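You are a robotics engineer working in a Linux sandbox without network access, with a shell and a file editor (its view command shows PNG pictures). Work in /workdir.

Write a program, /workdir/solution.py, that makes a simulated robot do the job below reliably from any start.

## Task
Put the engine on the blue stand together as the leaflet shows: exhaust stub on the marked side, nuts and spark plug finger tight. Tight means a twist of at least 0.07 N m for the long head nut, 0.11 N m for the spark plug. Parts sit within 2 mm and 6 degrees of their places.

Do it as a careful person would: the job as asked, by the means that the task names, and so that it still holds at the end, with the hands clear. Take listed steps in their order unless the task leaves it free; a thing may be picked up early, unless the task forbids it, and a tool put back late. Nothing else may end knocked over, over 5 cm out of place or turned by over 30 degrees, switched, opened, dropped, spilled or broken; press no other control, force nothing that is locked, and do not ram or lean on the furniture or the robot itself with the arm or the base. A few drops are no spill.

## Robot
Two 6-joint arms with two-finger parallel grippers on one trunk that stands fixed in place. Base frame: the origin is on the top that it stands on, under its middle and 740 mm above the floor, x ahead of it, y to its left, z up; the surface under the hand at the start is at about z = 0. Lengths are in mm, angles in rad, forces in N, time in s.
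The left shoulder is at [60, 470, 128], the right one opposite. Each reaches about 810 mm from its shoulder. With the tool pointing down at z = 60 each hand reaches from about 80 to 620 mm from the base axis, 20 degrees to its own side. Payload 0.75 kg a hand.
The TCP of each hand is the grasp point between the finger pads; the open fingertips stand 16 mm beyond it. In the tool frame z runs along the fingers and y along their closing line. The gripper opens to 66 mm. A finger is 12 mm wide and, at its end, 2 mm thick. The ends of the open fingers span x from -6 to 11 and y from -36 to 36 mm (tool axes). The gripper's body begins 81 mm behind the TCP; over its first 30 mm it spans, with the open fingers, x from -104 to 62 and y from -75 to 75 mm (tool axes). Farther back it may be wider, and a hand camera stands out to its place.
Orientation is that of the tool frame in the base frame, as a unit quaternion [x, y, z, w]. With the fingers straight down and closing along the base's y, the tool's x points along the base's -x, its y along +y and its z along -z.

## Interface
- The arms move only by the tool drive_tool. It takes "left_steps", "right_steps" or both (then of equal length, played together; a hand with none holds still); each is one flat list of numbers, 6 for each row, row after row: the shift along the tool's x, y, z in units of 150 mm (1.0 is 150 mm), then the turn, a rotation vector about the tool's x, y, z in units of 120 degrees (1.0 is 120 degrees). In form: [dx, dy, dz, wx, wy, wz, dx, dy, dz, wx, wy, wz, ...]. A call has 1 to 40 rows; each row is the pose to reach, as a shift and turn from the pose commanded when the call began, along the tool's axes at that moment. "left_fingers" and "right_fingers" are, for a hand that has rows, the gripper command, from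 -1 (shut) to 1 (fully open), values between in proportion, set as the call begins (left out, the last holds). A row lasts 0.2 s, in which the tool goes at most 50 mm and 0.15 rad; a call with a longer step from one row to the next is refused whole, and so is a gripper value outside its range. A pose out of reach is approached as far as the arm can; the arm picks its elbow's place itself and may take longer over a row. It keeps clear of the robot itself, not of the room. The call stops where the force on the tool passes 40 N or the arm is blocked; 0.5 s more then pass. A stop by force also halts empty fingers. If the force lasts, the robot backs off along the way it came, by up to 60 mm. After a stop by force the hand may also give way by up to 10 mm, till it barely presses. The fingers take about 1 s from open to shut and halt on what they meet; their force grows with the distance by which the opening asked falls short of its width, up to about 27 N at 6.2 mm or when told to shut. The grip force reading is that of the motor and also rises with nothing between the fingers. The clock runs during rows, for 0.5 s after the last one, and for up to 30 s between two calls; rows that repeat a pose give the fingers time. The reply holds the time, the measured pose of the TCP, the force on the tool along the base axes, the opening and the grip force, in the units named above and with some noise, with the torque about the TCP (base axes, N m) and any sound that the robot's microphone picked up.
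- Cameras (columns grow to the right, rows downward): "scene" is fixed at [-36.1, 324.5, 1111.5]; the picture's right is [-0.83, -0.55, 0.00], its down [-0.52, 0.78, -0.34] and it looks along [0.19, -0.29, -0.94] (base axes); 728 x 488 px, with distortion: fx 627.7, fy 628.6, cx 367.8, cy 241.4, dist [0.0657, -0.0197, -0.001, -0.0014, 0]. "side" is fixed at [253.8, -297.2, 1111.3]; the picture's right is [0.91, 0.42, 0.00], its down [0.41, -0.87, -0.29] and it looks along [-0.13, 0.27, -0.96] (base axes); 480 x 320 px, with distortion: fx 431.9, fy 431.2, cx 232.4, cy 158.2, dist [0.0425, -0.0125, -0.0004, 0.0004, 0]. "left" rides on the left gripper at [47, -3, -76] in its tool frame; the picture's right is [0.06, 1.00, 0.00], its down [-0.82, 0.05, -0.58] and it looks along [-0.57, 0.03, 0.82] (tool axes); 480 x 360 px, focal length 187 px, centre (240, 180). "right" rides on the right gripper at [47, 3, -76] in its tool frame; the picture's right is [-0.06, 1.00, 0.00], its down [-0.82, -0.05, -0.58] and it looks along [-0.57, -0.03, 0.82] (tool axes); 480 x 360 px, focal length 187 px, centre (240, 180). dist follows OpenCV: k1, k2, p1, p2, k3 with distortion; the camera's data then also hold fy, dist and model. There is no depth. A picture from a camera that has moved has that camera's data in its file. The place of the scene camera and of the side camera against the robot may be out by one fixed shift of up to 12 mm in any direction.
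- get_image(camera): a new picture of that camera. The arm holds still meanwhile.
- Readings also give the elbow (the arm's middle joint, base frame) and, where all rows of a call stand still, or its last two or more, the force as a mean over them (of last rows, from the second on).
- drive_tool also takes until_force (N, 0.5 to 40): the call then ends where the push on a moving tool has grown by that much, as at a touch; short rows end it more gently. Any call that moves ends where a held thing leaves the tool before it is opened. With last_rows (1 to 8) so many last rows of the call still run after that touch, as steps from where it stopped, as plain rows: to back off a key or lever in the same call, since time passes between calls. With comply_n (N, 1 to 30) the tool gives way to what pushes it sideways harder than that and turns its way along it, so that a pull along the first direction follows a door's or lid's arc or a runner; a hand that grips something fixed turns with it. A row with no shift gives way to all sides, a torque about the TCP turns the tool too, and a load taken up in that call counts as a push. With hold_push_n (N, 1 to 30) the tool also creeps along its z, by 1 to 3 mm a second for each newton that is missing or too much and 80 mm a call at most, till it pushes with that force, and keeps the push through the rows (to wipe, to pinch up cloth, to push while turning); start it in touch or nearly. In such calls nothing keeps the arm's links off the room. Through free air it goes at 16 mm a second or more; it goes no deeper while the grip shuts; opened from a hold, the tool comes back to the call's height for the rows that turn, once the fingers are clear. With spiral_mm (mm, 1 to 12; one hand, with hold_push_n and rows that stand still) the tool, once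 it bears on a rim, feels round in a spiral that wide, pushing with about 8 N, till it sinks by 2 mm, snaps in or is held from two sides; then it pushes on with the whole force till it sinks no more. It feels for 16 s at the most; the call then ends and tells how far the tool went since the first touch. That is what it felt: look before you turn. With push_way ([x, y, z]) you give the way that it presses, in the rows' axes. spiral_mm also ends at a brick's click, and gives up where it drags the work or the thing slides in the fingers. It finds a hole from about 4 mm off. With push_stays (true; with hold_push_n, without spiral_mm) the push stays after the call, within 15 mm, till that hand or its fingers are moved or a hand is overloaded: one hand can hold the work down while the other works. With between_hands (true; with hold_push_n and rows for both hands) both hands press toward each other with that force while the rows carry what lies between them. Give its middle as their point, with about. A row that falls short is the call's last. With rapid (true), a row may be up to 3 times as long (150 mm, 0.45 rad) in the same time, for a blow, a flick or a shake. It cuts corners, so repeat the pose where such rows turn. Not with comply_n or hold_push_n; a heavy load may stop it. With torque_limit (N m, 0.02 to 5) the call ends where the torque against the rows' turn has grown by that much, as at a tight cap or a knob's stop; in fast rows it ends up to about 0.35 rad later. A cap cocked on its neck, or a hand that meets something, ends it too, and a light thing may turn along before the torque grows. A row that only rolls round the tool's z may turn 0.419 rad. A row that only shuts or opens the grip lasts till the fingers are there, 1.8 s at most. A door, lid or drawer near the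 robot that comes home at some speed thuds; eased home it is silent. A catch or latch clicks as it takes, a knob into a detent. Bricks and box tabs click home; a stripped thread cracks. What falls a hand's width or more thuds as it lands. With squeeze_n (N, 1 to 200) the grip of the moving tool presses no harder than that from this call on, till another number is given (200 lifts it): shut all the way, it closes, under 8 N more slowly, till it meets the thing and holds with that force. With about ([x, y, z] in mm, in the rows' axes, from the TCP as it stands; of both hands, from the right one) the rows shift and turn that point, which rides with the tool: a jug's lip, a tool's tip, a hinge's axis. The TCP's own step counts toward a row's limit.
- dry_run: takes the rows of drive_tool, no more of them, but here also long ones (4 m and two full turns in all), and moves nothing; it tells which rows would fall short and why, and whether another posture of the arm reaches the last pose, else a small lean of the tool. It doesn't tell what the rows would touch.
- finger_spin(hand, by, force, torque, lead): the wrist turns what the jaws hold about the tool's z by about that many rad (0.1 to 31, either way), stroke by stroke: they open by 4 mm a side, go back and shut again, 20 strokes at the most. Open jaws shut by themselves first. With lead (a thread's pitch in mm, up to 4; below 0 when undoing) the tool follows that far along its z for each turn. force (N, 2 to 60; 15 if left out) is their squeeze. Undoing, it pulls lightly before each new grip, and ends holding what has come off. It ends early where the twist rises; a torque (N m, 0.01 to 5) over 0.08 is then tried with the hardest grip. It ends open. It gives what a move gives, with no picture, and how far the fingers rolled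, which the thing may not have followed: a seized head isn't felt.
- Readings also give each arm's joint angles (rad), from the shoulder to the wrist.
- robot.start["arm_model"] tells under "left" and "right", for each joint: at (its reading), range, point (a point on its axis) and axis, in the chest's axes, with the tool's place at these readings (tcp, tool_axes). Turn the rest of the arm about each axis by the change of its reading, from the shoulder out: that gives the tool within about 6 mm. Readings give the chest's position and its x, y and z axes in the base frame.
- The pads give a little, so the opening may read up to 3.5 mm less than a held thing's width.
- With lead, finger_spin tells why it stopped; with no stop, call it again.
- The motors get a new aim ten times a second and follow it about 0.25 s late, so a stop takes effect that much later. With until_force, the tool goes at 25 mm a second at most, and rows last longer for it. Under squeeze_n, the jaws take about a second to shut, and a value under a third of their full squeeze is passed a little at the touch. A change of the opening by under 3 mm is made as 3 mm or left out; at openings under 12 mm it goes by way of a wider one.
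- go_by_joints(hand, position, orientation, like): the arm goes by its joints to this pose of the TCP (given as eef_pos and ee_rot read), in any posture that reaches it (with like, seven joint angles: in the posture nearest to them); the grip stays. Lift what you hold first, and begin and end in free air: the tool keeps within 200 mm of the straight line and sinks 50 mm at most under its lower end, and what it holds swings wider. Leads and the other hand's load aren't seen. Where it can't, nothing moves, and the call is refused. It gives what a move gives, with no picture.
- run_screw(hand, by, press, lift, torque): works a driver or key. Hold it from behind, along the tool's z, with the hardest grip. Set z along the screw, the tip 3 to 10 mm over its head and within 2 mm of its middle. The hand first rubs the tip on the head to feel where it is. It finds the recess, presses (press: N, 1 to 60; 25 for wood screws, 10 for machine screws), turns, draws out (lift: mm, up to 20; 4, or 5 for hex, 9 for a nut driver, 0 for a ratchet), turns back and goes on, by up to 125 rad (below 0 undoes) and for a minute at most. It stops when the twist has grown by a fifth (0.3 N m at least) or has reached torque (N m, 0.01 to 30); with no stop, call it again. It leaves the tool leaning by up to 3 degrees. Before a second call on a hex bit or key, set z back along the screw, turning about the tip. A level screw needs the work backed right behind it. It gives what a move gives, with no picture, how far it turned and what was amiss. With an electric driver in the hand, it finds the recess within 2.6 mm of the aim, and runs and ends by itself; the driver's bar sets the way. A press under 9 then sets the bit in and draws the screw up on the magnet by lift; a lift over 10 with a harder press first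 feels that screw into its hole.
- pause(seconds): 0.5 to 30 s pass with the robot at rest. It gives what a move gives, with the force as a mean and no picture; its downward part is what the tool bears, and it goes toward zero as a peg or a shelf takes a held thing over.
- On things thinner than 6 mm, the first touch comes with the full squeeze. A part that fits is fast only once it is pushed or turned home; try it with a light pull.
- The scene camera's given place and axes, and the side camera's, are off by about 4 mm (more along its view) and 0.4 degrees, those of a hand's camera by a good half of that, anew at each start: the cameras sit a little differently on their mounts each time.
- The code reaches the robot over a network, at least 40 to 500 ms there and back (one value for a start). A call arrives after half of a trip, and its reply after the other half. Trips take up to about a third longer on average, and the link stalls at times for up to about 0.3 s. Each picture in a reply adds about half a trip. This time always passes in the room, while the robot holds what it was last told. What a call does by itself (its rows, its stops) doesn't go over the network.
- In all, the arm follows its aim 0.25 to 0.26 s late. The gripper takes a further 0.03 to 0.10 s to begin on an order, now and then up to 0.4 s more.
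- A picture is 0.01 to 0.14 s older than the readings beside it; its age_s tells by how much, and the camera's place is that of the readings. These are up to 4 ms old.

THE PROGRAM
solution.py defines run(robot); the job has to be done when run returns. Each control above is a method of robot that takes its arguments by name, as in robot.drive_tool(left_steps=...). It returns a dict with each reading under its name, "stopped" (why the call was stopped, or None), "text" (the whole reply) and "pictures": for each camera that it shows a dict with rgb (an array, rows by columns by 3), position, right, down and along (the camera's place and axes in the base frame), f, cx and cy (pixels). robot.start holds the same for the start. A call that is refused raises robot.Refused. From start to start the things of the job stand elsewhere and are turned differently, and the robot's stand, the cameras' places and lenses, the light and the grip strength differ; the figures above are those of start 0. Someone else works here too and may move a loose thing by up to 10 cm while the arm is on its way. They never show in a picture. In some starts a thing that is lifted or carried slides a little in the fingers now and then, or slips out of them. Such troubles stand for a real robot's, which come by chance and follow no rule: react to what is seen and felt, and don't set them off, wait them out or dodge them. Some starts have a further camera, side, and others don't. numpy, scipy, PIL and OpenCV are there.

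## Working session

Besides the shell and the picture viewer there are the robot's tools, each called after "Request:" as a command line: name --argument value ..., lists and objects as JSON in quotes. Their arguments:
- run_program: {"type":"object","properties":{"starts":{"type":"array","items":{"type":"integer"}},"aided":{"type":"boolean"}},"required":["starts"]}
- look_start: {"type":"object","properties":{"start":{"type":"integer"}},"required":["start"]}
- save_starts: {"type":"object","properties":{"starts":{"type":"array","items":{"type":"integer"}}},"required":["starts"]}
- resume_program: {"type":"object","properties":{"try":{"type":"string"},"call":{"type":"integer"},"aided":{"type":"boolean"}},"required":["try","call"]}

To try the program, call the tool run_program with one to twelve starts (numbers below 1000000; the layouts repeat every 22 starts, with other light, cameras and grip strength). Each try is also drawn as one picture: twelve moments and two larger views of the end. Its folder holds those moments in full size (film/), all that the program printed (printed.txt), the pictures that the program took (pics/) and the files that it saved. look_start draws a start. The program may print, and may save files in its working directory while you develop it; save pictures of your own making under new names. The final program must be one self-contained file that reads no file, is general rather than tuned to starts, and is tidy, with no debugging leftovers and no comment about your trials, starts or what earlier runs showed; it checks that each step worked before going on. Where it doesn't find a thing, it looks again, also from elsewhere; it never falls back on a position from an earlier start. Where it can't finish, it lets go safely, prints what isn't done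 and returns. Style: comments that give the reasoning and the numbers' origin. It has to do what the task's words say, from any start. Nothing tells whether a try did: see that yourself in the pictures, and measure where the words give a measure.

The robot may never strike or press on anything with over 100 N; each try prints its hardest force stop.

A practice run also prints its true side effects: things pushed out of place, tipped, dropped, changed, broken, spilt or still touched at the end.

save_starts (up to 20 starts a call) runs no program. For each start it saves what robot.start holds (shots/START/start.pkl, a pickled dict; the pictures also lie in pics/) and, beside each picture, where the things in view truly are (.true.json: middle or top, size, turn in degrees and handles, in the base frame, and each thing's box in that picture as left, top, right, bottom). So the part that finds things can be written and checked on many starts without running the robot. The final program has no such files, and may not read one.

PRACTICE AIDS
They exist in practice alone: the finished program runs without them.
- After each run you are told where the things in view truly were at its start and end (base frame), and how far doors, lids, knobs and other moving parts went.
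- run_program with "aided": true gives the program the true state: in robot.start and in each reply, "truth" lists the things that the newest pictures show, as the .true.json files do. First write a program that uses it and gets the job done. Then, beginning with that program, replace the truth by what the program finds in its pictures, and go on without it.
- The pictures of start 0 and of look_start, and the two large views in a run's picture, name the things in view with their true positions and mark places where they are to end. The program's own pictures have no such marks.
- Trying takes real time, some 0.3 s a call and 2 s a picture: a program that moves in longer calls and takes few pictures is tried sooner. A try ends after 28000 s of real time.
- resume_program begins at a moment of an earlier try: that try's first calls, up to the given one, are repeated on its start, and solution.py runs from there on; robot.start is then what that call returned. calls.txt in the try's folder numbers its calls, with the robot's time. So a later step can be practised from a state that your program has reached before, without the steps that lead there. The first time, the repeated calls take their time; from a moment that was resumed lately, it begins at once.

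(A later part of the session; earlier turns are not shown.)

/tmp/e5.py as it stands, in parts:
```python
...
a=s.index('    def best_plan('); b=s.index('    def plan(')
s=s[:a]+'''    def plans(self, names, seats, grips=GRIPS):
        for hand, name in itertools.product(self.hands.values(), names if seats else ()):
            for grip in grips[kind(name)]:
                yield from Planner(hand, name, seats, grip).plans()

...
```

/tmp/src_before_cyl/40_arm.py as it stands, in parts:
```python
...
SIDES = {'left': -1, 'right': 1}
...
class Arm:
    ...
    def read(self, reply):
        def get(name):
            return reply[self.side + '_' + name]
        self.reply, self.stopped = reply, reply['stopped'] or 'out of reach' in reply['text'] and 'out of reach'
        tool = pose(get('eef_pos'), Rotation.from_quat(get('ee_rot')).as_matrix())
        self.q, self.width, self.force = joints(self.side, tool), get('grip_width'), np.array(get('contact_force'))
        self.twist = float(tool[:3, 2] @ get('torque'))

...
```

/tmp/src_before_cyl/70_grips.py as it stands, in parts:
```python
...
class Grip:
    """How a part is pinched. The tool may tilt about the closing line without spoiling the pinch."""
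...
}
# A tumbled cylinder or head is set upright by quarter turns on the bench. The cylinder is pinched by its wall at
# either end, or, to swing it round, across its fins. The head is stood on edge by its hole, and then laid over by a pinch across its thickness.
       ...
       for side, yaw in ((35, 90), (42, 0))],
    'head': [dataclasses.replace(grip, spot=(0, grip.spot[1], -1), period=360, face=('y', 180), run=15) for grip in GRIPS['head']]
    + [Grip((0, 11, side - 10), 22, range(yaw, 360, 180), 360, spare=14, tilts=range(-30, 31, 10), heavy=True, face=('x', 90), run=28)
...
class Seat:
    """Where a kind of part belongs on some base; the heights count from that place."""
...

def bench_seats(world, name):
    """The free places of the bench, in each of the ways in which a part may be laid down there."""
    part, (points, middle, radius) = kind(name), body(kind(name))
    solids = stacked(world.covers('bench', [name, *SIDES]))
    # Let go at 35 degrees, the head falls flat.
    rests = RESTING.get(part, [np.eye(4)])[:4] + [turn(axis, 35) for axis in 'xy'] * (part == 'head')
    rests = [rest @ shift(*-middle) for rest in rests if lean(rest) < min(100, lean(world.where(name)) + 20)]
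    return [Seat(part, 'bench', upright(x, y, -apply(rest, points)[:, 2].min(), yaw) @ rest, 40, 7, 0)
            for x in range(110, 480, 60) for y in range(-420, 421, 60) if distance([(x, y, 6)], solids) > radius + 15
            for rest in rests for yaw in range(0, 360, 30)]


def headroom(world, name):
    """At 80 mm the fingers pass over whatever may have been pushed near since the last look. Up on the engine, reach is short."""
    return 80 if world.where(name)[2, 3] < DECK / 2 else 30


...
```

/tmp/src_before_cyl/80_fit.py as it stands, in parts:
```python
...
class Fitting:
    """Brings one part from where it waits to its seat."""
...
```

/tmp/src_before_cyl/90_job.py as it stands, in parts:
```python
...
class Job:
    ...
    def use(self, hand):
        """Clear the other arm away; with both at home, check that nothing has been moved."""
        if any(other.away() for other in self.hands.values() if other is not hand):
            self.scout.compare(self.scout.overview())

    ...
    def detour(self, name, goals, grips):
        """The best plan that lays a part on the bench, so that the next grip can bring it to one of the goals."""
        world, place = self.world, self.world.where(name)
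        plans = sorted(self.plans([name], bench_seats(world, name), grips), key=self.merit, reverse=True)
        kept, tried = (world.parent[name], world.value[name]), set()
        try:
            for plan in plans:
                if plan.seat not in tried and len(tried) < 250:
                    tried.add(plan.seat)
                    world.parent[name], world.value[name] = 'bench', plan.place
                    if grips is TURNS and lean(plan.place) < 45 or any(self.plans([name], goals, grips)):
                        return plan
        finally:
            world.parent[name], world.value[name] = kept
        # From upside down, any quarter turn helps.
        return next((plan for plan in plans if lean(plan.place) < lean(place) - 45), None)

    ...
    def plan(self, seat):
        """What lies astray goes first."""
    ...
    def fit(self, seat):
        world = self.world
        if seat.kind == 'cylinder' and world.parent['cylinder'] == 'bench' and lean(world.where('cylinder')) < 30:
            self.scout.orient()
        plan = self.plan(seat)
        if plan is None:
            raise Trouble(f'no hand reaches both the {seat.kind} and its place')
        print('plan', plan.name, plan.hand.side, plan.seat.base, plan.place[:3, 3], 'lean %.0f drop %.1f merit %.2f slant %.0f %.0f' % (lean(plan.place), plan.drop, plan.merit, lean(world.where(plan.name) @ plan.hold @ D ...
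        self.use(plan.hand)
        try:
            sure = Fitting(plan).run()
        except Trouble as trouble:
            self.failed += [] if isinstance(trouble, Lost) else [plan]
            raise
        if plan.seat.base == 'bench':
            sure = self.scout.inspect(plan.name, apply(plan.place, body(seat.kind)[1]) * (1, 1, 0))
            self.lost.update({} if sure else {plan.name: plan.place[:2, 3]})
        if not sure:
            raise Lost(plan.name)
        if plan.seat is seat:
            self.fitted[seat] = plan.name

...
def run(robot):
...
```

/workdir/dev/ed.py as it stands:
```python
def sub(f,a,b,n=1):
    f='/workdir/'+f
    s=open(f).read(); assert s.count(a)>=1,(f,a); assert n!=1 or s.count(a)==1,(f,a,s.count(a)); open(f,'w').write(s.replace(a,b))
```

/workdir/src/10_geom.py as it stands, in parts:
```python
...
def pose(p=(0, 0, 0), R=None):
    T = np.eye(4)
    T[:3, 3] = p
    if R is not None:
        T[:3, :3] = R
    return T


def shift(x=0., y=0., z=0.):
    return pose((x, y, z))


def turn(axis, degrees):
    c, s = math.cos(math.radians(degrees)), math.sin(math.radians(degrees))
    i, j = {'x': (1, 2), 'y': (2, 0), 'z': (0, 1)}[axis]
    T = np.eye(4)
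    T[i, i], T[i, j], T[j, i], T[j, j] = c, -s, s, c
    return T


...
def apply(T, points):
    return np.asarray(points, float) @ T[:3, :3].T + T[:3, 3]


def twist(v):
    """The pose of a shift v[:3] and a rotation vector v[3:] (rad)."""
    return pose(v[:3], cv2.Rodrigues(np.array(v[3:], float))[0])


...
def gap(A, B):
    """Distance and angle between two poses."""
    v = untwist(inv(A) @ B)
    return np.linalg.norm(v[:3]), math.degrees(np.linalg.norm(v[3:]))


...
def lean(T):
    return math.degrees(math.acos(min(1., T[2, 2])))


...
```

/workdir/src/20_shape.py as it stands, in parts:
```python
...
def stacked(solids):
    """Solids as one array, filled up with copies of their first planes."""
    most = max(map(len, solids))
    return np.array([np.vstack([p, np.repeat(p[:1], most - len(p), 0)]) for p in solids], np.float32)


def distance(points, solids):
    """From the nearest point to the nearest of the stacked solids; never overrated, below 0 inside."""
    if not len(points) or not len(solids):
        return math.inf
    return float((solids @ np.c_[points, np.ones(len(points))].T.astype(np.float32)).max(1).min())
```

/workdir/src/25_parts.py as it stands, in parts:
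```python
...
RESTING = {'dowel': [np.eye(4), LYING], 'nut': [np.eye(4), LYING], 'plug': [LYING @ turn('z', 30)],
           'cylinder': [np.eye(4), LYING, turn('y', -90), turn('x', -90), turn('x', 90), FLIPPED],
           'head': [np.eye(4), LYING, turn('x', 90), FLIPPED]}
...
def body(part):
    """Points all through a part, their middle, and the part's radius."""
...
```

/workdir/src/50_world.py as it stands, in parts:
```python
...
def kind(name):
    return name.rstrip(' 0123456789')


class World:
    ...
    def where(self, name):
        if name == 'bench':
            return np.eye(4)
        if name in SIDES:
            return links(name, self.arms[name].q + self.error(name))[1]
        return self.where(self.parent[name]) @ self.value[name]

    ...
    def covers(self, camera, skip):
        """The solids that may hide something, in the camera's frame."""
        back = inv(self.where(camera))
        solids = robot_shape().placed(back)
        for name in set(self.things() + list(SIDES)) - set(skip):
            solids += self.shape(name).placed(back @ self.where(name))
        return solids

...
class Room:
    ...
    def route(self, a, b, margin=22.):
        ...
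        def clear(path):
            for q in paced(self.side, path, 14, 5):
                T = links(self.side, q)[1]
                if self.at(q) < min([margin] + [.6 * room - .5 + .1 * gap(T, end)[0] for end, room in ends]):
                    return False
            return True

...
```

```bash
cd /workdir; python3 - <<'EOF'
import cv2,numpy as np,glob
ims=[]
for s in (0,3,7,14):
    im=cv2.imread('shots/%d/pics/000_scene.png'%s) if glob.glob('shots/%d/pics/000_scene.png'%s) else cv2.imread(glob.glob('shots/%d/pics/*scene.png'%s)[0])
    ims.append(cv2.resize(im,(728,488)))
cv2.imwrite('v/a.png',np.vstack([np.hstack(ims[:2]),np.hstack(ims[2:])]))
EOF
cat dev/g1.py; grep -h "^==" runs/034_start*/log.txt | grep -v "mark\|trouble" | cut -c1-220 | head -40
```

```text
import re, random
START = int(re.search(r'start(\d+)', os.getcwd()).group(1))
CAP = 1300
VAR = {}
_f2 = Arm.fingers
def fingers(self, width, *a, **kw):
    if width == 0 and VAR:
        if VAR['press']:
            h = VAR['hand']; h.follow([shift(0, 0, -d) @ h.tool() for d in (VAR['press'] / 2, VAR['press'])], free=False)
        kw['squeeze'] = VAR['squeeze']
    return _f2(self, width, *a, **kw)
Arm.fingers = fingers

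def main(robot):
    job = Job(robot); job.scout.survey(); W = job.world
    name = ['base gasket', 'head gasket', 'washer 3'][START % 3]
    hand = job.hands['right' if 'washer' in name else 'left']
    job.calibrate(hand)
    goal = np.array([300, -150 if 'washer' in name else 130])
    seats = sorted(bench_seats(W, name), key=lambda s: math.dist(s.place[:2, 3], goal))[:36]
    grip = GRIPS[kind(name)][0]
    seats = [dataclasses.replace(s, place=shift(0, 0, 8) @ s.place) for s in seats]
    plan = max(Planner(hand, name, seats, grip).plans(), key=lambda p: p.merit)
    Fitting(plan).run()
    spot = plan.place[:3, 3] * (1, 1, 0)
    assert job.scout.inspect(name, spot)
    rng = random.Random(START)
    combos = [(s, p, t) for s in (12, 7, 4, 2.5) for p in (0, 5) for t in (0, 20)]
    rng.shuffle(combos)
    for s, p, t in combos:
        here = W.where(name)
        seat = Seat(kind(name), 'bench', upright(*here[:2, 3], 0, heading(here)), 40, 7, 0)
        g = dataclasses.replace(grip, tilts=[t, -t])
        plan = max(Planner(hand, name, [seat], g).plans(), key=lambda p: p.merit, default=None)
        if plan is None:
            continue
        F = Fitting(plan); stage = 'take'
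        try:
            VAR.update(squeeze=s, press=p, hand=hand)
            F.take(); VAR.clear(); stage = 'lift'
            hand.lift(15, free=False)
            if F.held():
                stage = 'swing'; T = hand.tool()
                hand.lift(15, free=False)
                hand.follow([shift(0, 20 * k, 15) @ T @ turn('z', 5 * k) for k in (1, 2, 1, 0, -1, -2, -1, 0)], free=False)
                if F.held():
                    hand.snap(); sh = hand.see(name)
                    stage = 'OK %.2f z %.1f lean %.1f' % (sh, W.where(name)[2, 3], lean(W.where(name)))
        except Trouble as e:
            stage += ' ' + str(e)
        VAR.clear()
        print('== result', kind(name), 'squeeze', s, 'press', p, 'tilt', t, 'pinch', F.pinch, hand.arm.width, stage)
        if F.held() and W.parent[name] == hand.side:
            hand.sink(F.goal(), [12, 6, 3, 1], free=False)
        hand.arm.fingers(grip.width + grip.spare, relax=True)
        W.put(name, 'bench', upright(*W.where(name)[:2, 3], 0, heading(W.where(name))), spread((4, 4, .3), (.3, .3, 5)))
        hand.lift(40, free=False); hand.snap()
        if hand.see(name) < .5 and not job.scout.inspect(name, W.where(name)[:3, 3] * (1, 1, 0)) and not job.scout.hunt(name, spot[:2]):
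            return
run = wrapped(main)
== result washer squeeze 7 press 5 tilt 0 pinch 22.9 22.9 take the fingers shut to 22.9 mm, which is not the washer
== result washer squeeze 4 press 0 tilt 20 pinch 12.9 12.9 OK 0.63 z 28.6 lean 1.3
== result washer squeeze 4 press 0 tilt 0 pinch 13.7 12.9 OK 0.26 z 26.1 lean 1.3
== result washer squeeze 7 press 5 tilt 20 pinch 23.3 23.3 take the fingers shut to 23.3 mm, which is not the washer
== result washer squeeze 2.5 press 5 tilt 20 pinch 22.9 22.9 take the fingers shut to 22.9 mm, which is not the washer
== result washer squeeze 2.5 press 0 tilt 20 pinch 12.9 12.9 OK 0.95 z 30.0 lean 0.4
== result washer squeeze 7 press 0 tilt 20 pinch 12.9 12.9 OK 0.95 z 28.7 lean 0.4
== result washer squeeze 4 press 5 tilt 0 pinch 23.7 23.7 take the fingers shut to 23.7 mm, which is not the washer
== result washer squeeze 7 press 0 tilt 0 pinch 13.7 12.9 OK 0.23 z 25.0 lean 1.4
== result washer squeeze 12 press 5 tilt 0 pinch 12.9 12.9 OK 0.88 z 27.1 lean 1.3
== result washer squeeze 12 press 0 tilt 0 pinch 13.7 13.7 OK 0.77 z 26.8 lean 0.7
== result washer squeeze 2.5 press 0 tilt 0 pinch 14.1 14.1 OK 0.68 z 24.5 lean 0.6
== result washer squeeze 4 press 5 tilt 20 pinch 21.8 21.8 take the fingers shut to 21.8 mm, which is not the washer
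== result washer squeeze 12 press 5 tilt 20 pinch 12.9 12.6 OK 0.87 z 29.2 lean 0.8
== result washer squeeze 2.5 press 5 tilt 0 pinch 22.9 22.9 take the fingers shut to 22.9 mm, which is not the washer
== result washer squeeze 12 press 0 tilt 20 pinch 12.9 12.9 OK 0.74 z 25.8 lean 0.2
== result base gasket squeeze 2.5 press 5 tilt 20 pinch 7.9 16.4 take the fingers did not get round the base gasket
== result base gasket squeeze 12 press 0 tilt 20 pinch 7.9 16.4 take no free way for the left arm
== result base gasket squeeze 2.5 press 5 tilt 0 pinch 7.9 16.4 take no free way for the left arm
== result base gasket squeeze 4 press 0 tilt 20 pinch 7.9 16.4 take no free way for the left arm
== result base gasket squeeze 4 press 0 tilt 0 pinch 7.9 16.4 take no free way for the left arm
== result base gasket squeeze 2.5 press 0 tilt 0 pinch 7.9 16.4 take no free way for the left arm
== result base gasket squeeze 12 press 5 tilt 20 pinch 0.0 0.0 take the base gasket is not where it was
== result base gasket squeeze 4 press 5 tilt 0 pinch 7.9 17.9 take no free way for the left arm
== result base gasket squeeze 7 press 5 tilt 20 pinch 0.0 0.0 take the base gasket is not where it was
== result base gasket squeeze 2.5 press 0 tilt 20 pinch 7.9 17.9 take no free way for the left arm
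== result base gasket squeeze 7 press 0 tilt 0 pinch 7.9 17.9 take no free way for the left arm
== result base gasket squeeze 12 press 0 tilt 0 pinch 7.9 17.9 take no free way for the left arm
== result base gasket squeeze 7 press 5 tilt 0 pinch 7.9 17.9 take no free way for the left arm
== result base gasket squeeze 7 press 0 tilt 20 pinch 7.9 17.9 take no free way for the left arm
== result base gasket squeeze 4 press 5 tilt 20 pinch 7.9 17.9 take no free way for the left arm
== result base gasket squeeze 12 press 5 tilt 0 pinch 7.9 17.9 take no free way for the left arm
== result head gasket squeeze 7 press 0 tilt 0 pinch 0.0 0.0 take the head gasket is not where it was
== result head gasket squeeze 12 press 5 tilt 0 pinch 11.5 22.1 take no free way for the left arm
== result head gasket squeeze 4 press 0 tilt 0 pinch 11.5 22.1 take no free way for the left arm
== result head gasket squeeze 2.5 press 0 tilt 20 pinch 0.0 0.0 take the head gasket is not where it was
== result head gasket squeeze 2.5 press 5 tilt 0 pinch 18.4 18.4 take the fingers shut to 18.4 mm, which is not the head gasket
== result head gasket squeeze 4 press 0 tilt 20 pinch 0.0 0.0 take the head gasket is not where it was
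== result head gasket squeeze 12 press 0 tilt 0 pinch 11.5 22.1 take no free way for the left arm
== result head gasket squeeze 7 press 5 tilt 0 pinch 11.5 22.1 take no free way for the left arm
```

View /workdir/v/a.png

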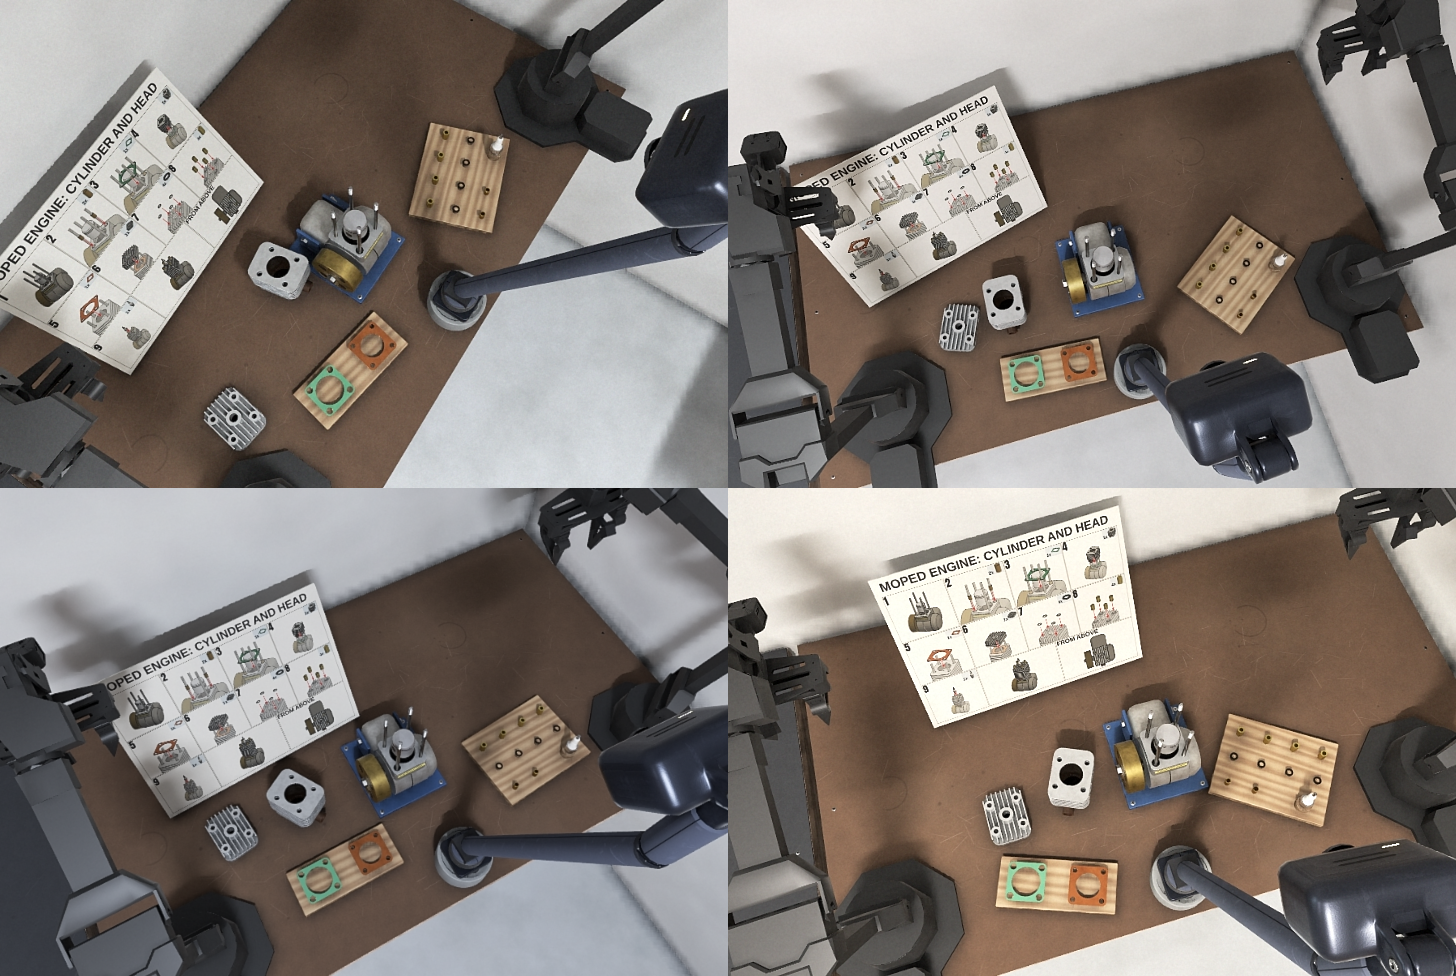

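```bash
cd /workdir; for d in runs/034_start*; do echo $d; grep -h "^== result" $d/log.txt | grep gasket | grep -v "no free way" | cut -c11-150; done; cat src/40_arm.py | sed -n 60,181p
```

```text
runs/034_start200
runs/034_start201
base gasket squeeze 2.5 press 5 tilt 20 pinch 7.9 16.4 take the fingers did not get round the base gasket
base gasket squeeze 12 press 5 tilt 20 pinch 0.0 0.0 take the base gasket is not where it was
base gasket squeeze 7 press 5 tilt 20 pinch 0.0 0.0 take the base gasket is not where it was
runs/034_start202
head gasket squeeze 7 press 0 tilt 0 pinch 0.0 0.0 take the head gasket is not where it was
head gasket squeeze 2.5 press 0 tilt 20 pinch 0.0 0.0 take the head gasket is not where it was
head gasket squeeze 2.5 press 5 tilt 0 pinch 18.4 18.4 take the fingers shut to 18.4 mm, which is not the head gasket
head gasket squeeze 4 press 0 tilt 20 pinch 0.0 0.0 take the head gasket is not where it was
runs/034_start204
base gasket squeeze 2.5 press 5 tilt 20 pinch 16.8 16.8 take the fingers shut to 16.8 mm, which is not the base gasket
base gasket squeeze 4 press 5 tilt 0 pinch 14.5 14.5 take the fingers shut to 14.5 mm, which is not the base gasket
base gasket squeeze 4 press 5 tilt 20 pinch 17.8 17.8 take the fingers shut to 17.8 mm, which is not the base gasket
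base gasket squeeze 2.5 press 5 tilt 0 pinch 19.1 19.1 take the fingers shut to 19.1 mm, which is not the base gasket
base gasket squeeze 7 press 0 tilt 0 pinch 6.9 0.0 lift
base gasket squeeze 4 press 0 tilt 0 pinch 6.6 0.0 lift
base gasket squeeze 12 press 0 tilt 0 pinch 6.6 0.0 lift
base gasket squeeze 7 press 0 tilt 20 pinch 6.6 0.0 lift
base gasket squeeze 7 press 5 tilt 20 pinch 17.5 17.5 take the fingers shut to 17.5 mm, which is not the base gasket
base gasket squeeze 7 press 5 tilt 0 pinch 18.2 18.2 take the fingers shut to 18.2 mm, which is not the base gasket
base gasket squeeze 12 press 5 tilt 0 pinch 6.6 0.0 lift
base gasket squeeze 12 press 5 tilt 20 pinch 18.2 18.2 take the fingers shut to 18.2 mm, which is not the base gasket
base gasket squeeze 4 press 0 tilt 20 pinch 6.6 0.0 lift
base gasket squeeze 12 press 0 tilt 20 pinch 0.0 0.0 take the base gasket is not where it was
base gasket squeeze 2.5 press 0 tilt 20 pinch 6.6 0.0 lift
base gasket squeeze 2.5 press 0 tilt 0 pinch 6.6 0.0 lift
runs/034_start205
head gasket squeeze 2.5 press 5 tilt 20 pinch 11.5 20.0 take the fingers did not get round the head gasket
runs/034_start206
    return np.stack([untwist(links(side, q + step)[1] @ back) / 1e-3 for step in np.eye(6) * 1e-3], 1)


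class Arm:
    """One arm as its motors know it.

    A joint comes to rest at its aim, plus a sag, less its friction in the way
    that it last moved. The rows count from the robot's own aim, which it never
    tells and which a stop changes. A Kalman filter learns all three from each
    move through free air.
    """

    # In degrees, from stepping the joints to and fro: the mean sag, how far it varies with the posture,
    # and how the joints scatter from call to call.
    SAG = np.array([0, .95, .6, 0, 0, 0])
    SAG_SPREAD = np.array([.15, .25, .25, .15, .2, .2])
    SCATTER = np.array([.1, .12, .16, .15, .17, .17])

    def __init__(self, robot, side):
        self.robot, self.side, self.squeeze = robot, side, 200
        self.read(robot.start)
        self.sag, self.friction = self.SAG, np.array([.3, .5, .42, .12, .1, .25])
        self.doubt = np.diag(np.r_[self.SAG_SPREAD, [.1] * 6, [0] * 6] ** 2)
        self.halt(.3)

    def read(self, reply):
        def get(name):
            return reply[self.side + '_' + name]
        self.reply, self.stopped = reply, reply['stopped'] or 'out of reach' in reply['text'] and 'out of reach'
        tool = pose(get('eef_pos'), Rotation.from_quat(get('ee_rot')).as_matrix())
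        self.q, self.width, self.force = joints(self.side, tool), get('grip_width'), np.array(get('contact_force'))
        self.twist = float(tool[:3, 2] @ get('torque'))

    def aim_for(self, q):
        return q - burden(q) * (self.sag - self.friction * self.way)

    def halt(self, degrees=.8):
        """A stop moves the robot's own aim to about where the arm is."""
        self.way, self.odd = np.zeros(6), False
        self.aim = self.aim_for(self.q)
        self.doubt[12:] = self.doubt[:, 12:] = 0
        self.distrust(degrees)

    def distrust(self, degrees):
        ways = jacobian(self.side, self.q) * degrees
        self.doubt[12:, 12:] += ways @ ways.T

    def send(self, aims, **options):
        """Drive through the aims, 20 rows a call so that no turn nears half a circle."""
        aims = np.vstack([paced(self.side, step, 45, 8) for step in zip([self.aim, *aims], aims)])
        for k in range(0, len(aims), 20):
            back = inv(links(self.side, self.aim)[1])
            rows = [untwist(back @ links(self.side, a)[1]) / spread(150, 120) for a in aims[k:k + 20]]
            self.read(self.robot.drive_tool(**{self.side + '_steps': np.ravel(rows).tolist()}, **options))
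            self.aim = aims[k:k + 20][-1]
            if self.stopped:
                self.halt()
                return False
        return True

    def drive(self, rows, dwell=1, free=True, **options):
        """Follow rows of joint readings; free says that nothing is expected to hold the arm back."""
        start, passed, aims = self.q, self.q, []
        for row in rows:
            # A joint changes its way once it has to go back by more than the readings' grain.
            moves = abs(row - passed) > .05
            self.way = np.where(moves, np.sign(row - passed), self.way)
            passed = np.where(moves, row, passed)
            aims.append(self.aim_for(row))
        done = self.send(np.array(aims + aims[-1:] * dwell), **options)
        if done and free:
            self.learn(rows[-1], abs(rows[-1] - start).max())
        return done

    def learn(self, goal, travel):
        keep = math.exp(-.02 - travel / 100)
        self.sag = self.SAG + keep * (self.sag - self.SAG)
        self.doubt[:6] *= keep
        self.doubt[:, :6] *= keep
        self.doubt[:12, :12] += np.diag(np.r_[(1 - keep ** 2) * self.SAG_SPREAD ** 2, [min(.04, .002 * travel) ** 2] * 6])
        load, miss = burden(goal), self.q - self.aim - burden(goal) * (self.sag - self.friction * self.way)
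        H = np.hstack([np.diag(load), np.diag(-load * self.way), np.linalg.inv(jacobian(self.side, self.aim))])
        # Near the stretched elbow, half a millimetre of reach is a large turn of three joints.
        stretch = np.array([0, .06, .12, 0, .06, 0]) / math.sin(math.radians(goal[2] - ELBOW_BEND) / 2)
        noise = np.diag(self.SCATTER ** 2 + stretch ** 2 + (self.way == 0) * (load * self.friction) ** 2)
        if miss @ np.linalg.solve(H @ self.doubt @ H.T + noise, miss) > 40:
            # Once, on a short way, the hand may have met something; else the robot's aim lies elsewhere.
            if travel < 15 and not self.odd:
                self.odd = True
                return
            self.distrust(abs(miss).max() / 2)
        gain = self.doubt @ H.T @ np.linalg.inv(H @ self.doubt @ H.T + noise)
        step, self.doubt, self.odd = gain @ miss, self.doubt - gain @ H @ self.doubt, False
        self.doubt = (self.doubt + self.doubt.T) / 2
        self.sag, self.friction = self.sag + step[:6], np.clip(self.friction + step[6:12], 0, 1.2)
        self.aim = self.aim + H[:, 12:] @ step[12:]

    def gripping(self):
        return self.reply[self.side + '_grasp_force'] > 5

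    def fingers(self, width, relax=False, squeeze=200):
        """The command runs from -1 (shut) to 1 (66 mm); a squeeze of 200 N means no limit.

        With relax, the joints drop their lead against friction, which would make them creep when shaken.
        """
        options = {self.side + '_fingers': float(np.clip(width / 33 - 1, -1, 1))}
        if squeeze != self.squeeze:
            options['squeeze_n'] = self.squeeze = squeeze
        if relax:
            self.way = np.zeros(6)
        self.send([self.aim_for(self.q) if relax else self.aim], **options)

    def roll(self, degrees, pace=23., **options):
        """Turn the tool about its own z with the last joint alone, which may go 24 degrees a row."""
        steps = np.linspace(0, degrees, 1 + math.ceil(abs(degrees) / pace))[1:]
        rows = [(0, 0, 0, 0, 0, step / 120) for step in [*steps, degrees]]
        before, sign = self.q[5], SIDES[self.side]
        self.read(self.robot.drive_tool(**{self.side + '_steps': np.ravel(rows).tolist()}, **options))
        self.way[5], self.aim = np.sign(degrees) * sign, self.aim + np.eye(6)[5] * degrees * sign
        if self.stopped:
            self.halt()
        return (self.q[5] - before) * sign
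```

```bash
cd /workdir; cat > /tmp/e.py <<'EOF'
from ed import sub
s=open('src/70_grips.py').read()
a=s.index('# A tumbled cylinder or head is set upright'); b=s.index("    'head': [dataclasses.replace(grip, spot")
s=s[:a]+'''# A tumbled cylinder or head is set upright by quarter turns on the bench. The cylinder is tipped onto its side by its
# spigot, swung round by its fins, and stood up by its wall. The head is stood on edge by its hole, and then laid
# over by a pinch across its thickness.
TURNS = {
    'cylinder': [Grip((0, 0, -4), 44.4, range(0, 360, 90), 360, spare=14, tilts=range(-30, 31, 10), heavy=True, face=('y', 180), run=14)]
    + [Grip((0, 55.5, side - 4), 45, range(yaw, 360, 180), 360, spare=12, tilts=range(-20, 21, 10), heavy=True, face=('x', 90), run=18)
       for side, yaw in ((35, 90), (46, 0))]
    + [Grip((0, (side + 20) / 2, 78), side - 20, range(yaw, 360, 180), 360, spare=14, pad=(3, 0, 2), tilts=range(-40, 41, 5), heavy=True, run=28)
       for side, yaw in ((35, 90), (46, 0))],
'''+s[b:]
a=s.index('def bench_seats(world, name):'); b=s.index('def headroom(')
s=s[:a]+'''# A hand can't lay these down flat, so it lets go where they are past their balance.
TIPPED = {'cylinder': [turn('y', 118), turn('y', -118), turn('x', -118)], 'head': [turn('x', 35), turn('y', 35)]}


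def laid(part, x, y, R):
    """A part's pose when it touches the bench, turned by R, with its middle over x, y."""
    points, middle, _ = body(part)
    return shift(x, y, -apply(R, points - middle)[:, 2].min()) @ R @ shift(*-middle)


def fallen(part, T):
    """About where a part comes to lie if it is let go at T."""
    up = max((R[2, :3] for R in RESTING.get(part, [np.eye(4)])), key=lambda up: up @ T[2, :3])
    R = T[:3, :3] @ twist([0, 0, 0, *np.cross(up, T[2, :3]) / np.sinc(math.acos(min(1, up @ T[2, :3])) / math.pi)])[:3, :3]
    return laid(part, *apply(T, body(part)[1])[:2], pose(R=R))


def bench_seats(world, name):
    """The free places of the bench, in each of the ways in which a part may be laid down there."""
    part, solids = kind(name), stacked(world.covers('bench', [name, *SIDES]))
    rests = [R for R in RESTING.get(part, [np.eye(4)])[:4] + TIPPED.get(part, []) if lean(R) < min(120, lean(world.where(name)) + 20)]
    return [Seat(part, 'bench', laid(part, x, y, turn('z', yaw) @ rest), 40, 7, 0)
            for x in range(110, 480, 60) for y in range(-420, 421, 60) if distance([(x, y, 6)], solids) > body(part)[2] + 15
            for rest in rests for yaw in range(0, 360, 30)]


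'''+s[b:]
open('src/70_grips.py','w').write(s)
sub('src/90_job.py','''                    world.parent[name], world.value[name] = 'bench', plan.place
''','''                    world.parent[name], world.value[name] = 'bench', fallen(kind(name), plan.place)
''')
sub('src/50_world.py','''[.6 * room - .5 + .1 * gap(T, end)[0] for end, room in ends]''','''[min(room, .6 * room) - .5 + .1 * gap(T, end)[0] for end, room in ends]''')
sub('src/90_job.py','''        self.use(plan.hand)
        try:
            sure = Fitting(plan).run()
        except Trouble as trouble:
            self.failed += [] if isinstance(trouble, Lost) else [plan]
            raise
''','''        self.use(plan.hand)
        fitting = Fitting(plan)
        try:
            sure = fitting.run()
        except Trouble as trouble:
            # A part that has been moved, or has slipped, tells nothing against the usual grip.
            self.failed += [plan] * (fitting.stray or fitting.tumbled or not isinstance(trouble, Lost))
            raise
''')
EOF
PYTHONPATH=dev python3 /tmp/e.py; sed -n 17,60p src/10_geom.py; cat dev/turns.py; cat dev/plans.py | head -30
```

```text
def pose(p=(0, 0, 0), R=None):
    T = np.eye(4)
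    T[:3, 3] = p
    if R is not None:
        T[:3, :3] = R
    return T


def shift(x=0., y=0., z=0.):
    return pose((x, y, z))


def turn(axis, degrees):
    c, s = math.cos(math.radians(degrees)), math.sin(math.radians(degrees))
    i, j = {'x': (1, 2), 'y': (2, 0), 'z': (0, 1)}[axis]
    T = np.eye(4)
    T[i, i], T[i, j], T[j, i], T[j, j] = c, -s, s, c
    return T


def inv(T):
    return pose(-T[:3, :3].T @ T[:3, 3], T[:3, :3].T)


def apply(T, points):
    return np.asarray(points, float) @ T[:3, :3].T + T[:3, 3]


def twist(v):
    """The pose of a shift v[:3] and a rotation vector v[3:] (rad)."""
    return pose(v[:3], cv2.Rodrigues(np.array(v[3:], float))[0])


def untwist(T):
    return np.r_[T[:3, 3], Rotation.from_matrix(T[:3, :3]).as_rotvec()]


def gap(A, B):
    """Distance and angle between two poses."""
    v = untwist(inv(A) @ B)
    return np.linalg.norm(v[:3]), math.degrees(np.linalg.norm(v[3:]))


"""turns.py PART N [face] : offline chain of plans for a tumbled part"""
from plans import *
part,n=sys.argv[1],int(sys.argv[2]); rng=np.random.default_rng(1); tot=collections.Counter()
for trial in range(n):
    i=int(rng.integers(22)); job=job_of(i); W=job.world; seat=None
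    for step in STEPS:
        for s in step:
            waiting=[n for n in W.things() if kind(n)==s.kind and W.parent[n]!='crankcase']
            if s.kind==part: seat=s; break
            W.put(waiting[0],'crankcase',s.place,spread(1,1)); job.fitted[s]=waiting[0]
        if seat: break
    name=waiting[0]; job.homes[name]=present_seat(W,name)
    for o in waiting[1:]: W.forget(o)
    a,b=W.where(name)[:2,3],W.where('crankcase')[:2,3]; W.forget(name); solids=stacked(W.covers('bench',SIDES)); pts,mid,rad=body(part)
    faces=RESTING.get(part,[np.eye(4)]); k=int(sys.argv[3+trial%len(sys.argv[3:])]) if sys.argv[3:] else -1
    while True:
        p=a+(b-a)*rng.uniform(0,1)+rng.normal(0,50,2); yaw=rng.uniform(0,360); rest=faces[k]@shift(*-mid)
        Ts=[upright(*p,lv-apply(rest,pts)[:,2].min(),yaw)@rest for lv in (0,12)[:1+(rad<45)]]
        Ts=[T for T in Ts if distance(apply(shift(0,0,.7)@T,pts),solids)>0]
        if Ts and distance(np.array([[*p,z] for z in range(30,200,10)]),solids)>0: break
    W.put(name,'bench',Ts[0],spread(1,1)); line='%d %s face %d yaw %.0f:'%(i,p.round(),k,yaw); ok=False
    for hop in range(5):
        t0=time.process_time(); P=job.plan(seat)
        if P is None: line+=' NONE %.0fs'%(time.process_time()-t0); break
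        line+=' | g%d'%P.grip.width+' %s %s %s lean %.0f m %.1f sl %.0f>%.0f %.0fs'%(P.hand.side[0],P.seat.base[:5],P.place[:2,3].round(),lean(P.place),P.merit,lean(W.where(name)@P.hold@DOWN),lean(P.place@P.hold@DOWN),time.process_time()-t0)
        if P.seat is seat: ok=True; break
        T=P.place
        if 20<lean(T)<50: T=upright(*T[:2,3],0,heading(T))
        W.put(name,P.seat.base,T,spread(1,1))
    tot[k,ok]+=1; print(line,flush=True)
print(tot)
from dbg import *
import time,io,contextlib
globals().update(load())
SUR=pickle.load(open('/workdir/dev/surveys.pkl','rb'))
def job_of(i):
    class R: start=pickle.load(open(f'/workdir/shots/{i}/start.pkl','rb'))
    job=Job(R); S=SUR[i%22]
    for k in('parent','value','slot','cov'): setattr(job.world,k,S[k].copy())
    return job
if __name__=='__main__':
  for i in map(int,sys.argv[1:]):
    t0=time.process_time(); job=job_of(i)
    W=job.world; line='%2d '%i+' '.join('MISSING '+n for n in STANDING if not W.known(n))
    for step in STEPS:
        for seat in step:
            waiting=[n for n in W.things() if kind(n)==seat.kind and W.parent[n]!='crankcase']
            P=max((p for h in job.hands.values() for n in waiting for g in GRIPS[seat.kind] for p in Planner(h,n,seat,g).plans()),key=lambda p:p.merit,default=None)
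            if P is None: line+=' |%s NONE'%seat.kind[:6]; n=waiting[0]; W.put(n,'crankcase',seat.place,spread(1,1)); job.fitted[seat]=n; continue
            line+=' |%s %s %.1f t%.0f d%.0f'%(seat.kind[:1],P.hand.side[0],P.merit,math.degrees(math.asin(P.hold[2,0])),P.drop)
            W.put(P.name,'crankcase',shift(0,0,seat.loose)@P.place,spread(1,1)); job.fitted[seat]=P.name
            if seat.kind=='dowel':
                bv=P.hand.best_views(P.name); line+=' v%d'%len(bv)
        for seat in step:
            if seat.kind in THREADS:
                try:
                    s=Screwing(W,job.hands.values(),job.fitted[seat],seat); line+=' |S %s %.0f %d'%(s.hand.side[0],lean(s.slant),s.last-s.first)
                except Trouble: line+=' |S NONE'
                W.put(job.fitted[seat],'crankcase',seat.place,spread(1,1))
    print(line,'%.0fs'%(time.process_time()-t0),flush=True)
```

```bash
cd /workdir/dev; sed -i 's/^        if 20<lean(T)<50: T=upright.*$/        T=fallen(part,T) if P.seat.base=="bench" else T/' turns.py; export OMP_NUM_THREADS=1 OPENBLAS_NUM_THREADS=1; (timeout 560 python3 turns.py cylinder 12 5 > /tmp/a.txt & timeout 560 python3 turns.py cylinder 16 1 2 3 4 > /tmp/b.txt; wait); cat /tmp/a.txt /tmp/b.txt | cut -c1-260
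```

```text
10 [197. 187.] face 5 yaw 198: | g44 l bench [285. 279.] lean 90 m -4.1 sl 20>70 8s | g26 l bench [292. 244.] lean 0 m 0.6 sl 50>40 3s | g26 l crank [0. 0.] lean 0 m 3.5 sl 15>15 1s
11 [286. 282.] face 5 yaw 119: | g44 l bench [290. 279.] lean 90 m -3.7 sl 20>70 6s | g15 l bench [290. 245.] lean 0 m 0.5 sl 50>40 3s | g26 l crank [0. 0.] lean 0 m 3.4 sl 20>20 1s
9 [273. 153.] face 5 yaw 145: | g44 l bench [ 350. -141.] lean 90 m -4.7 sl 30>60 7s | g15 r bench [ 350. -175.] lean 0 m 0.5 sl 50>40 40s | g26 r crank [0. 0.] lean 0 m 3.2 sl 25>25 0s
17 [199. 188.] face 5 yaw 101: | g44 l bench [ 350. -141.] lean 90 m -4.9 sl 30>60 7s | g15 r bench [ 350. -175.] lean 0 m 0.5 sl 50>40 36s | g26 r crank [0. 0.] lean 0 m 3.2 sl 25>25 1s
10 [242. 201.] face 5 yaw 42: | g44 l bench [290. 279.] lean 90 m -3.9 sl 10>80 7s | g15 l bench [290. 245.] lean 0 m 0.5 sl 50>40 4s | g26 l crank [0. 0.] lean 0 m 3.5 sl 15>15 1s
10 [194. 215.] face 5 yaw 330: | g44 l bench [290. 279.] lean 90 m -3.9 sl 10>80 7s | g15 l bench [290. 245.] lean 0 m 0.5 sl 50>40 4s | g26 l crank [0. 0.] lean 0 m 3.5 sl 15>15 1s
9 [279. 159.] face 5 yaw 301: | g44 l bench [ 350. -141.] lean 90 m -4.7 sl 30>60 7s | g15 r bench [ 350. -175.] lean 0 m 0.5 sl 50>40 41s | g26 r crank [0. 0.] lean 0 m 3.2 sl 25>25 0s
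0 [265. 182.] face 5 yaw 38: | g44 l bench [290. 219.] lean 90 m -3.7 sl 10>80 5s | g15 r bench [ 408. -116.] lean 0 m -0.9 sl 50>40 3s | g26 r bench [ 410. -115.] lean 0 m 2.0 sl 0>0 15s | g26 r crank [0. 0.] lean 0 m -0.5 sl 30>30 0s
8 [149. 155.] face 5 yaw 155: | g44 l bench [252. 153.] lean 118 m -5.1 sl 20>42 9s | g26 l bench [235. 180.] lean 0 m 0.6 sl 50>40 1s | g26 l crank [0. 0.] lean 0 m 3.4 sl 20>20 1s
13 [158. 176.] face 5 yaw 275: | g44 l bench [ 405. -141.] lean 90 m -5.0 sl 30>60 4s | g26 r bench [ 410. -125.] lean 0 m 0.6 sl 50>40 15s | g26 r crank [0. 0.] lean 0 m 3.2 sl 25>25 0s
3 [185. 154.] face 5 yaw 239: | g44 l bench [ 350. -201.] lean 90 m -4.9 sl 10>80 5s | g15 r bench [ 350. -185.] lean 0 m 0.6 sl 50>40 36s | g26 r crank [0. 0.] lean 0 m 3.2 sl 25>25 0s
15 [236. 214.] face 5 yaw 262: | g44 l bench [390.  34.] lean 90 m -4.4 sl 20>70 4s | g15 r bench [408.   4.] lean 0 m 0.5 sl 50>40 12s | g26 l crank [0. 0.] lean 0 m 3.4 sl 20>20 0s
Counter({(5, True): 12})
10 [197. 187.] face 1 yaw 198: | g45 l bench [225. 201.] lean 90 m -2.5 sl 0>0 1s | g26 l bench [230. 235.] lean 0 m 0.6 sl 50>40 3s | g26 l crank [0. 0.] lean 0 m 3.5 sl 15>15 1s
11 [286. 282.] face 2 yaw 119: | g26 l bench [288. 244.] lean 0 m 0.3 sl 50>40 2s | g26 l crank [0. 0.] lean 0 m 3.4 sl 20>20 1s
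9 [273. 153.] face 3 yaw 145: | g45 l bench [250. 146.] lean 90 m -2.7 sl 0>0 3s | g15 l bench [230. 175.] lean 0 m -0.1 sl 50>40 2s | g26 l crank [0. 0.] lean 0 m 3.4 sl 20>20 1s
17 [199. 188.] face 4 yaw 101: | g45 l bench [215. 144.] lean 90 m -5.1 sl 70>20 1s | g26 l bench [226. 178.] lean 0 m 0.6 sl 50>40 1s | g26 l crank [0. 0.] lean 0 m 3.4 sl 20>20 0s
10 [242. 201.] face 1 yaw 42: | g26 l bench [228. 236.] lean 0 m 0.5 sl 50>40 1s | g26 l crank [0. 0.] lean 0 m 3.5 sl 15>15 1s
10 [194. 215.] face 2 yaw 330: | g45 l bench [235. 201.] lean 90 m -2.5 sl 0>0 2s | g26 l bench [228. 236.] lean 0 m 0.6 sl 50>40 4s | g26 l crank [0. 0.] lean 0 m 3.5 sl 15>15 1s
9 [279. 159.] face 3 yaw 301: | g45 l bench [250. 146.] lean 90 m -2.5 sl 0>0 1s | g15 l bench [230. 175.] lean 0 m -0.1 sl 50>40 2s | g26 l crank [0. 0.] lean 0 m 3.4 sl 20>20 1s
0 [275. 137.] face 4 yaw 143: | g15 l bench [234. 178.] lean 0 m 0.4 sl 50>40 3s | g26 l crank [0. 0.] lean 0 m 3.4 sl 20>20 1s
11 [184. 186.] face 1 yaw 155: | g45 l bench [225. 201.] lean 90 m -2.6 sl 0>0 2s | g26 l bench [230. 235.] lean 0 m 0.6 sl 50>40 2s | g26 l crank [0. 0.] lean 0 m 3.4 sl 20>20 1s
0 [207. 147.] face 2 yaw 113: | g45 l bench [215. 204.] lean 90 m -2.9 sl 10>10 2s | g26 l bench [228. 184.] lean 0 m 0.6 sl 50>40 4s | g26 l crank [0. 0.] lean 0 m 3.4 sl 20>20 0s
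15 [200. 233.] face 3 yaw 106: | g45 l bench [430.  34.] lean 90 m -3.7 sl 10>10 1s | g15 r bench [410.   5.] lean 0 m 0.5 sl 60>30 15s | g26 l crank [0. 0.] lean 0 m 3.4 sl 20>20 1s
6 [225. 136.] face 4 yaw 273: | g45 l bench [225. 201.] lean 90 m -4.1 sl 70>20 1s | g26 l bench [230. 235.] lean 0 m 0.6 sl 50>40 2s | g26 l crank [0. 0.] lean 0 m 3.5 sl 15>15 1s
17 [186. 128.] face 1 yaw 134: | g45 l bench [225. 141.] lean 90 m -2.7 sl 0>0 1s | g26 l bench [230. 175.] lean 0 m 0.6 sl 50>40 2s | g26 l crank [0. 0.] lean 0 m 3.4 sl 20>20 1s
7 [160. 255.] face 2 yaw 194: | g45 l bench [215. 144.] lean 90 m -2.9 sl 0>0 3s | g26 l bench [226. 178.] lean 0 m 0.6 sl 50>40 1s | g26 l crank [0. 0.] lean 0 m 3.4 sl 20>20 0s
11 [277. 209.] face 3 yaw 258: | g45 l bench [230. 201.] lean 90 m -2.6 sl 0>0 3s | g15 l bench [230. 235.] lean 0 m 0.5 sl 50>40 3s | g26 l crank [0. 0.] lean 0 m 3.4 sl 20>20 1s
17 [205. 139.] face 4 yaw 63: NONE 1s
Counter({(1, True): 4, (2, True): 4, (3, True): 4, (4, True): 3, (4, False): 1})
```

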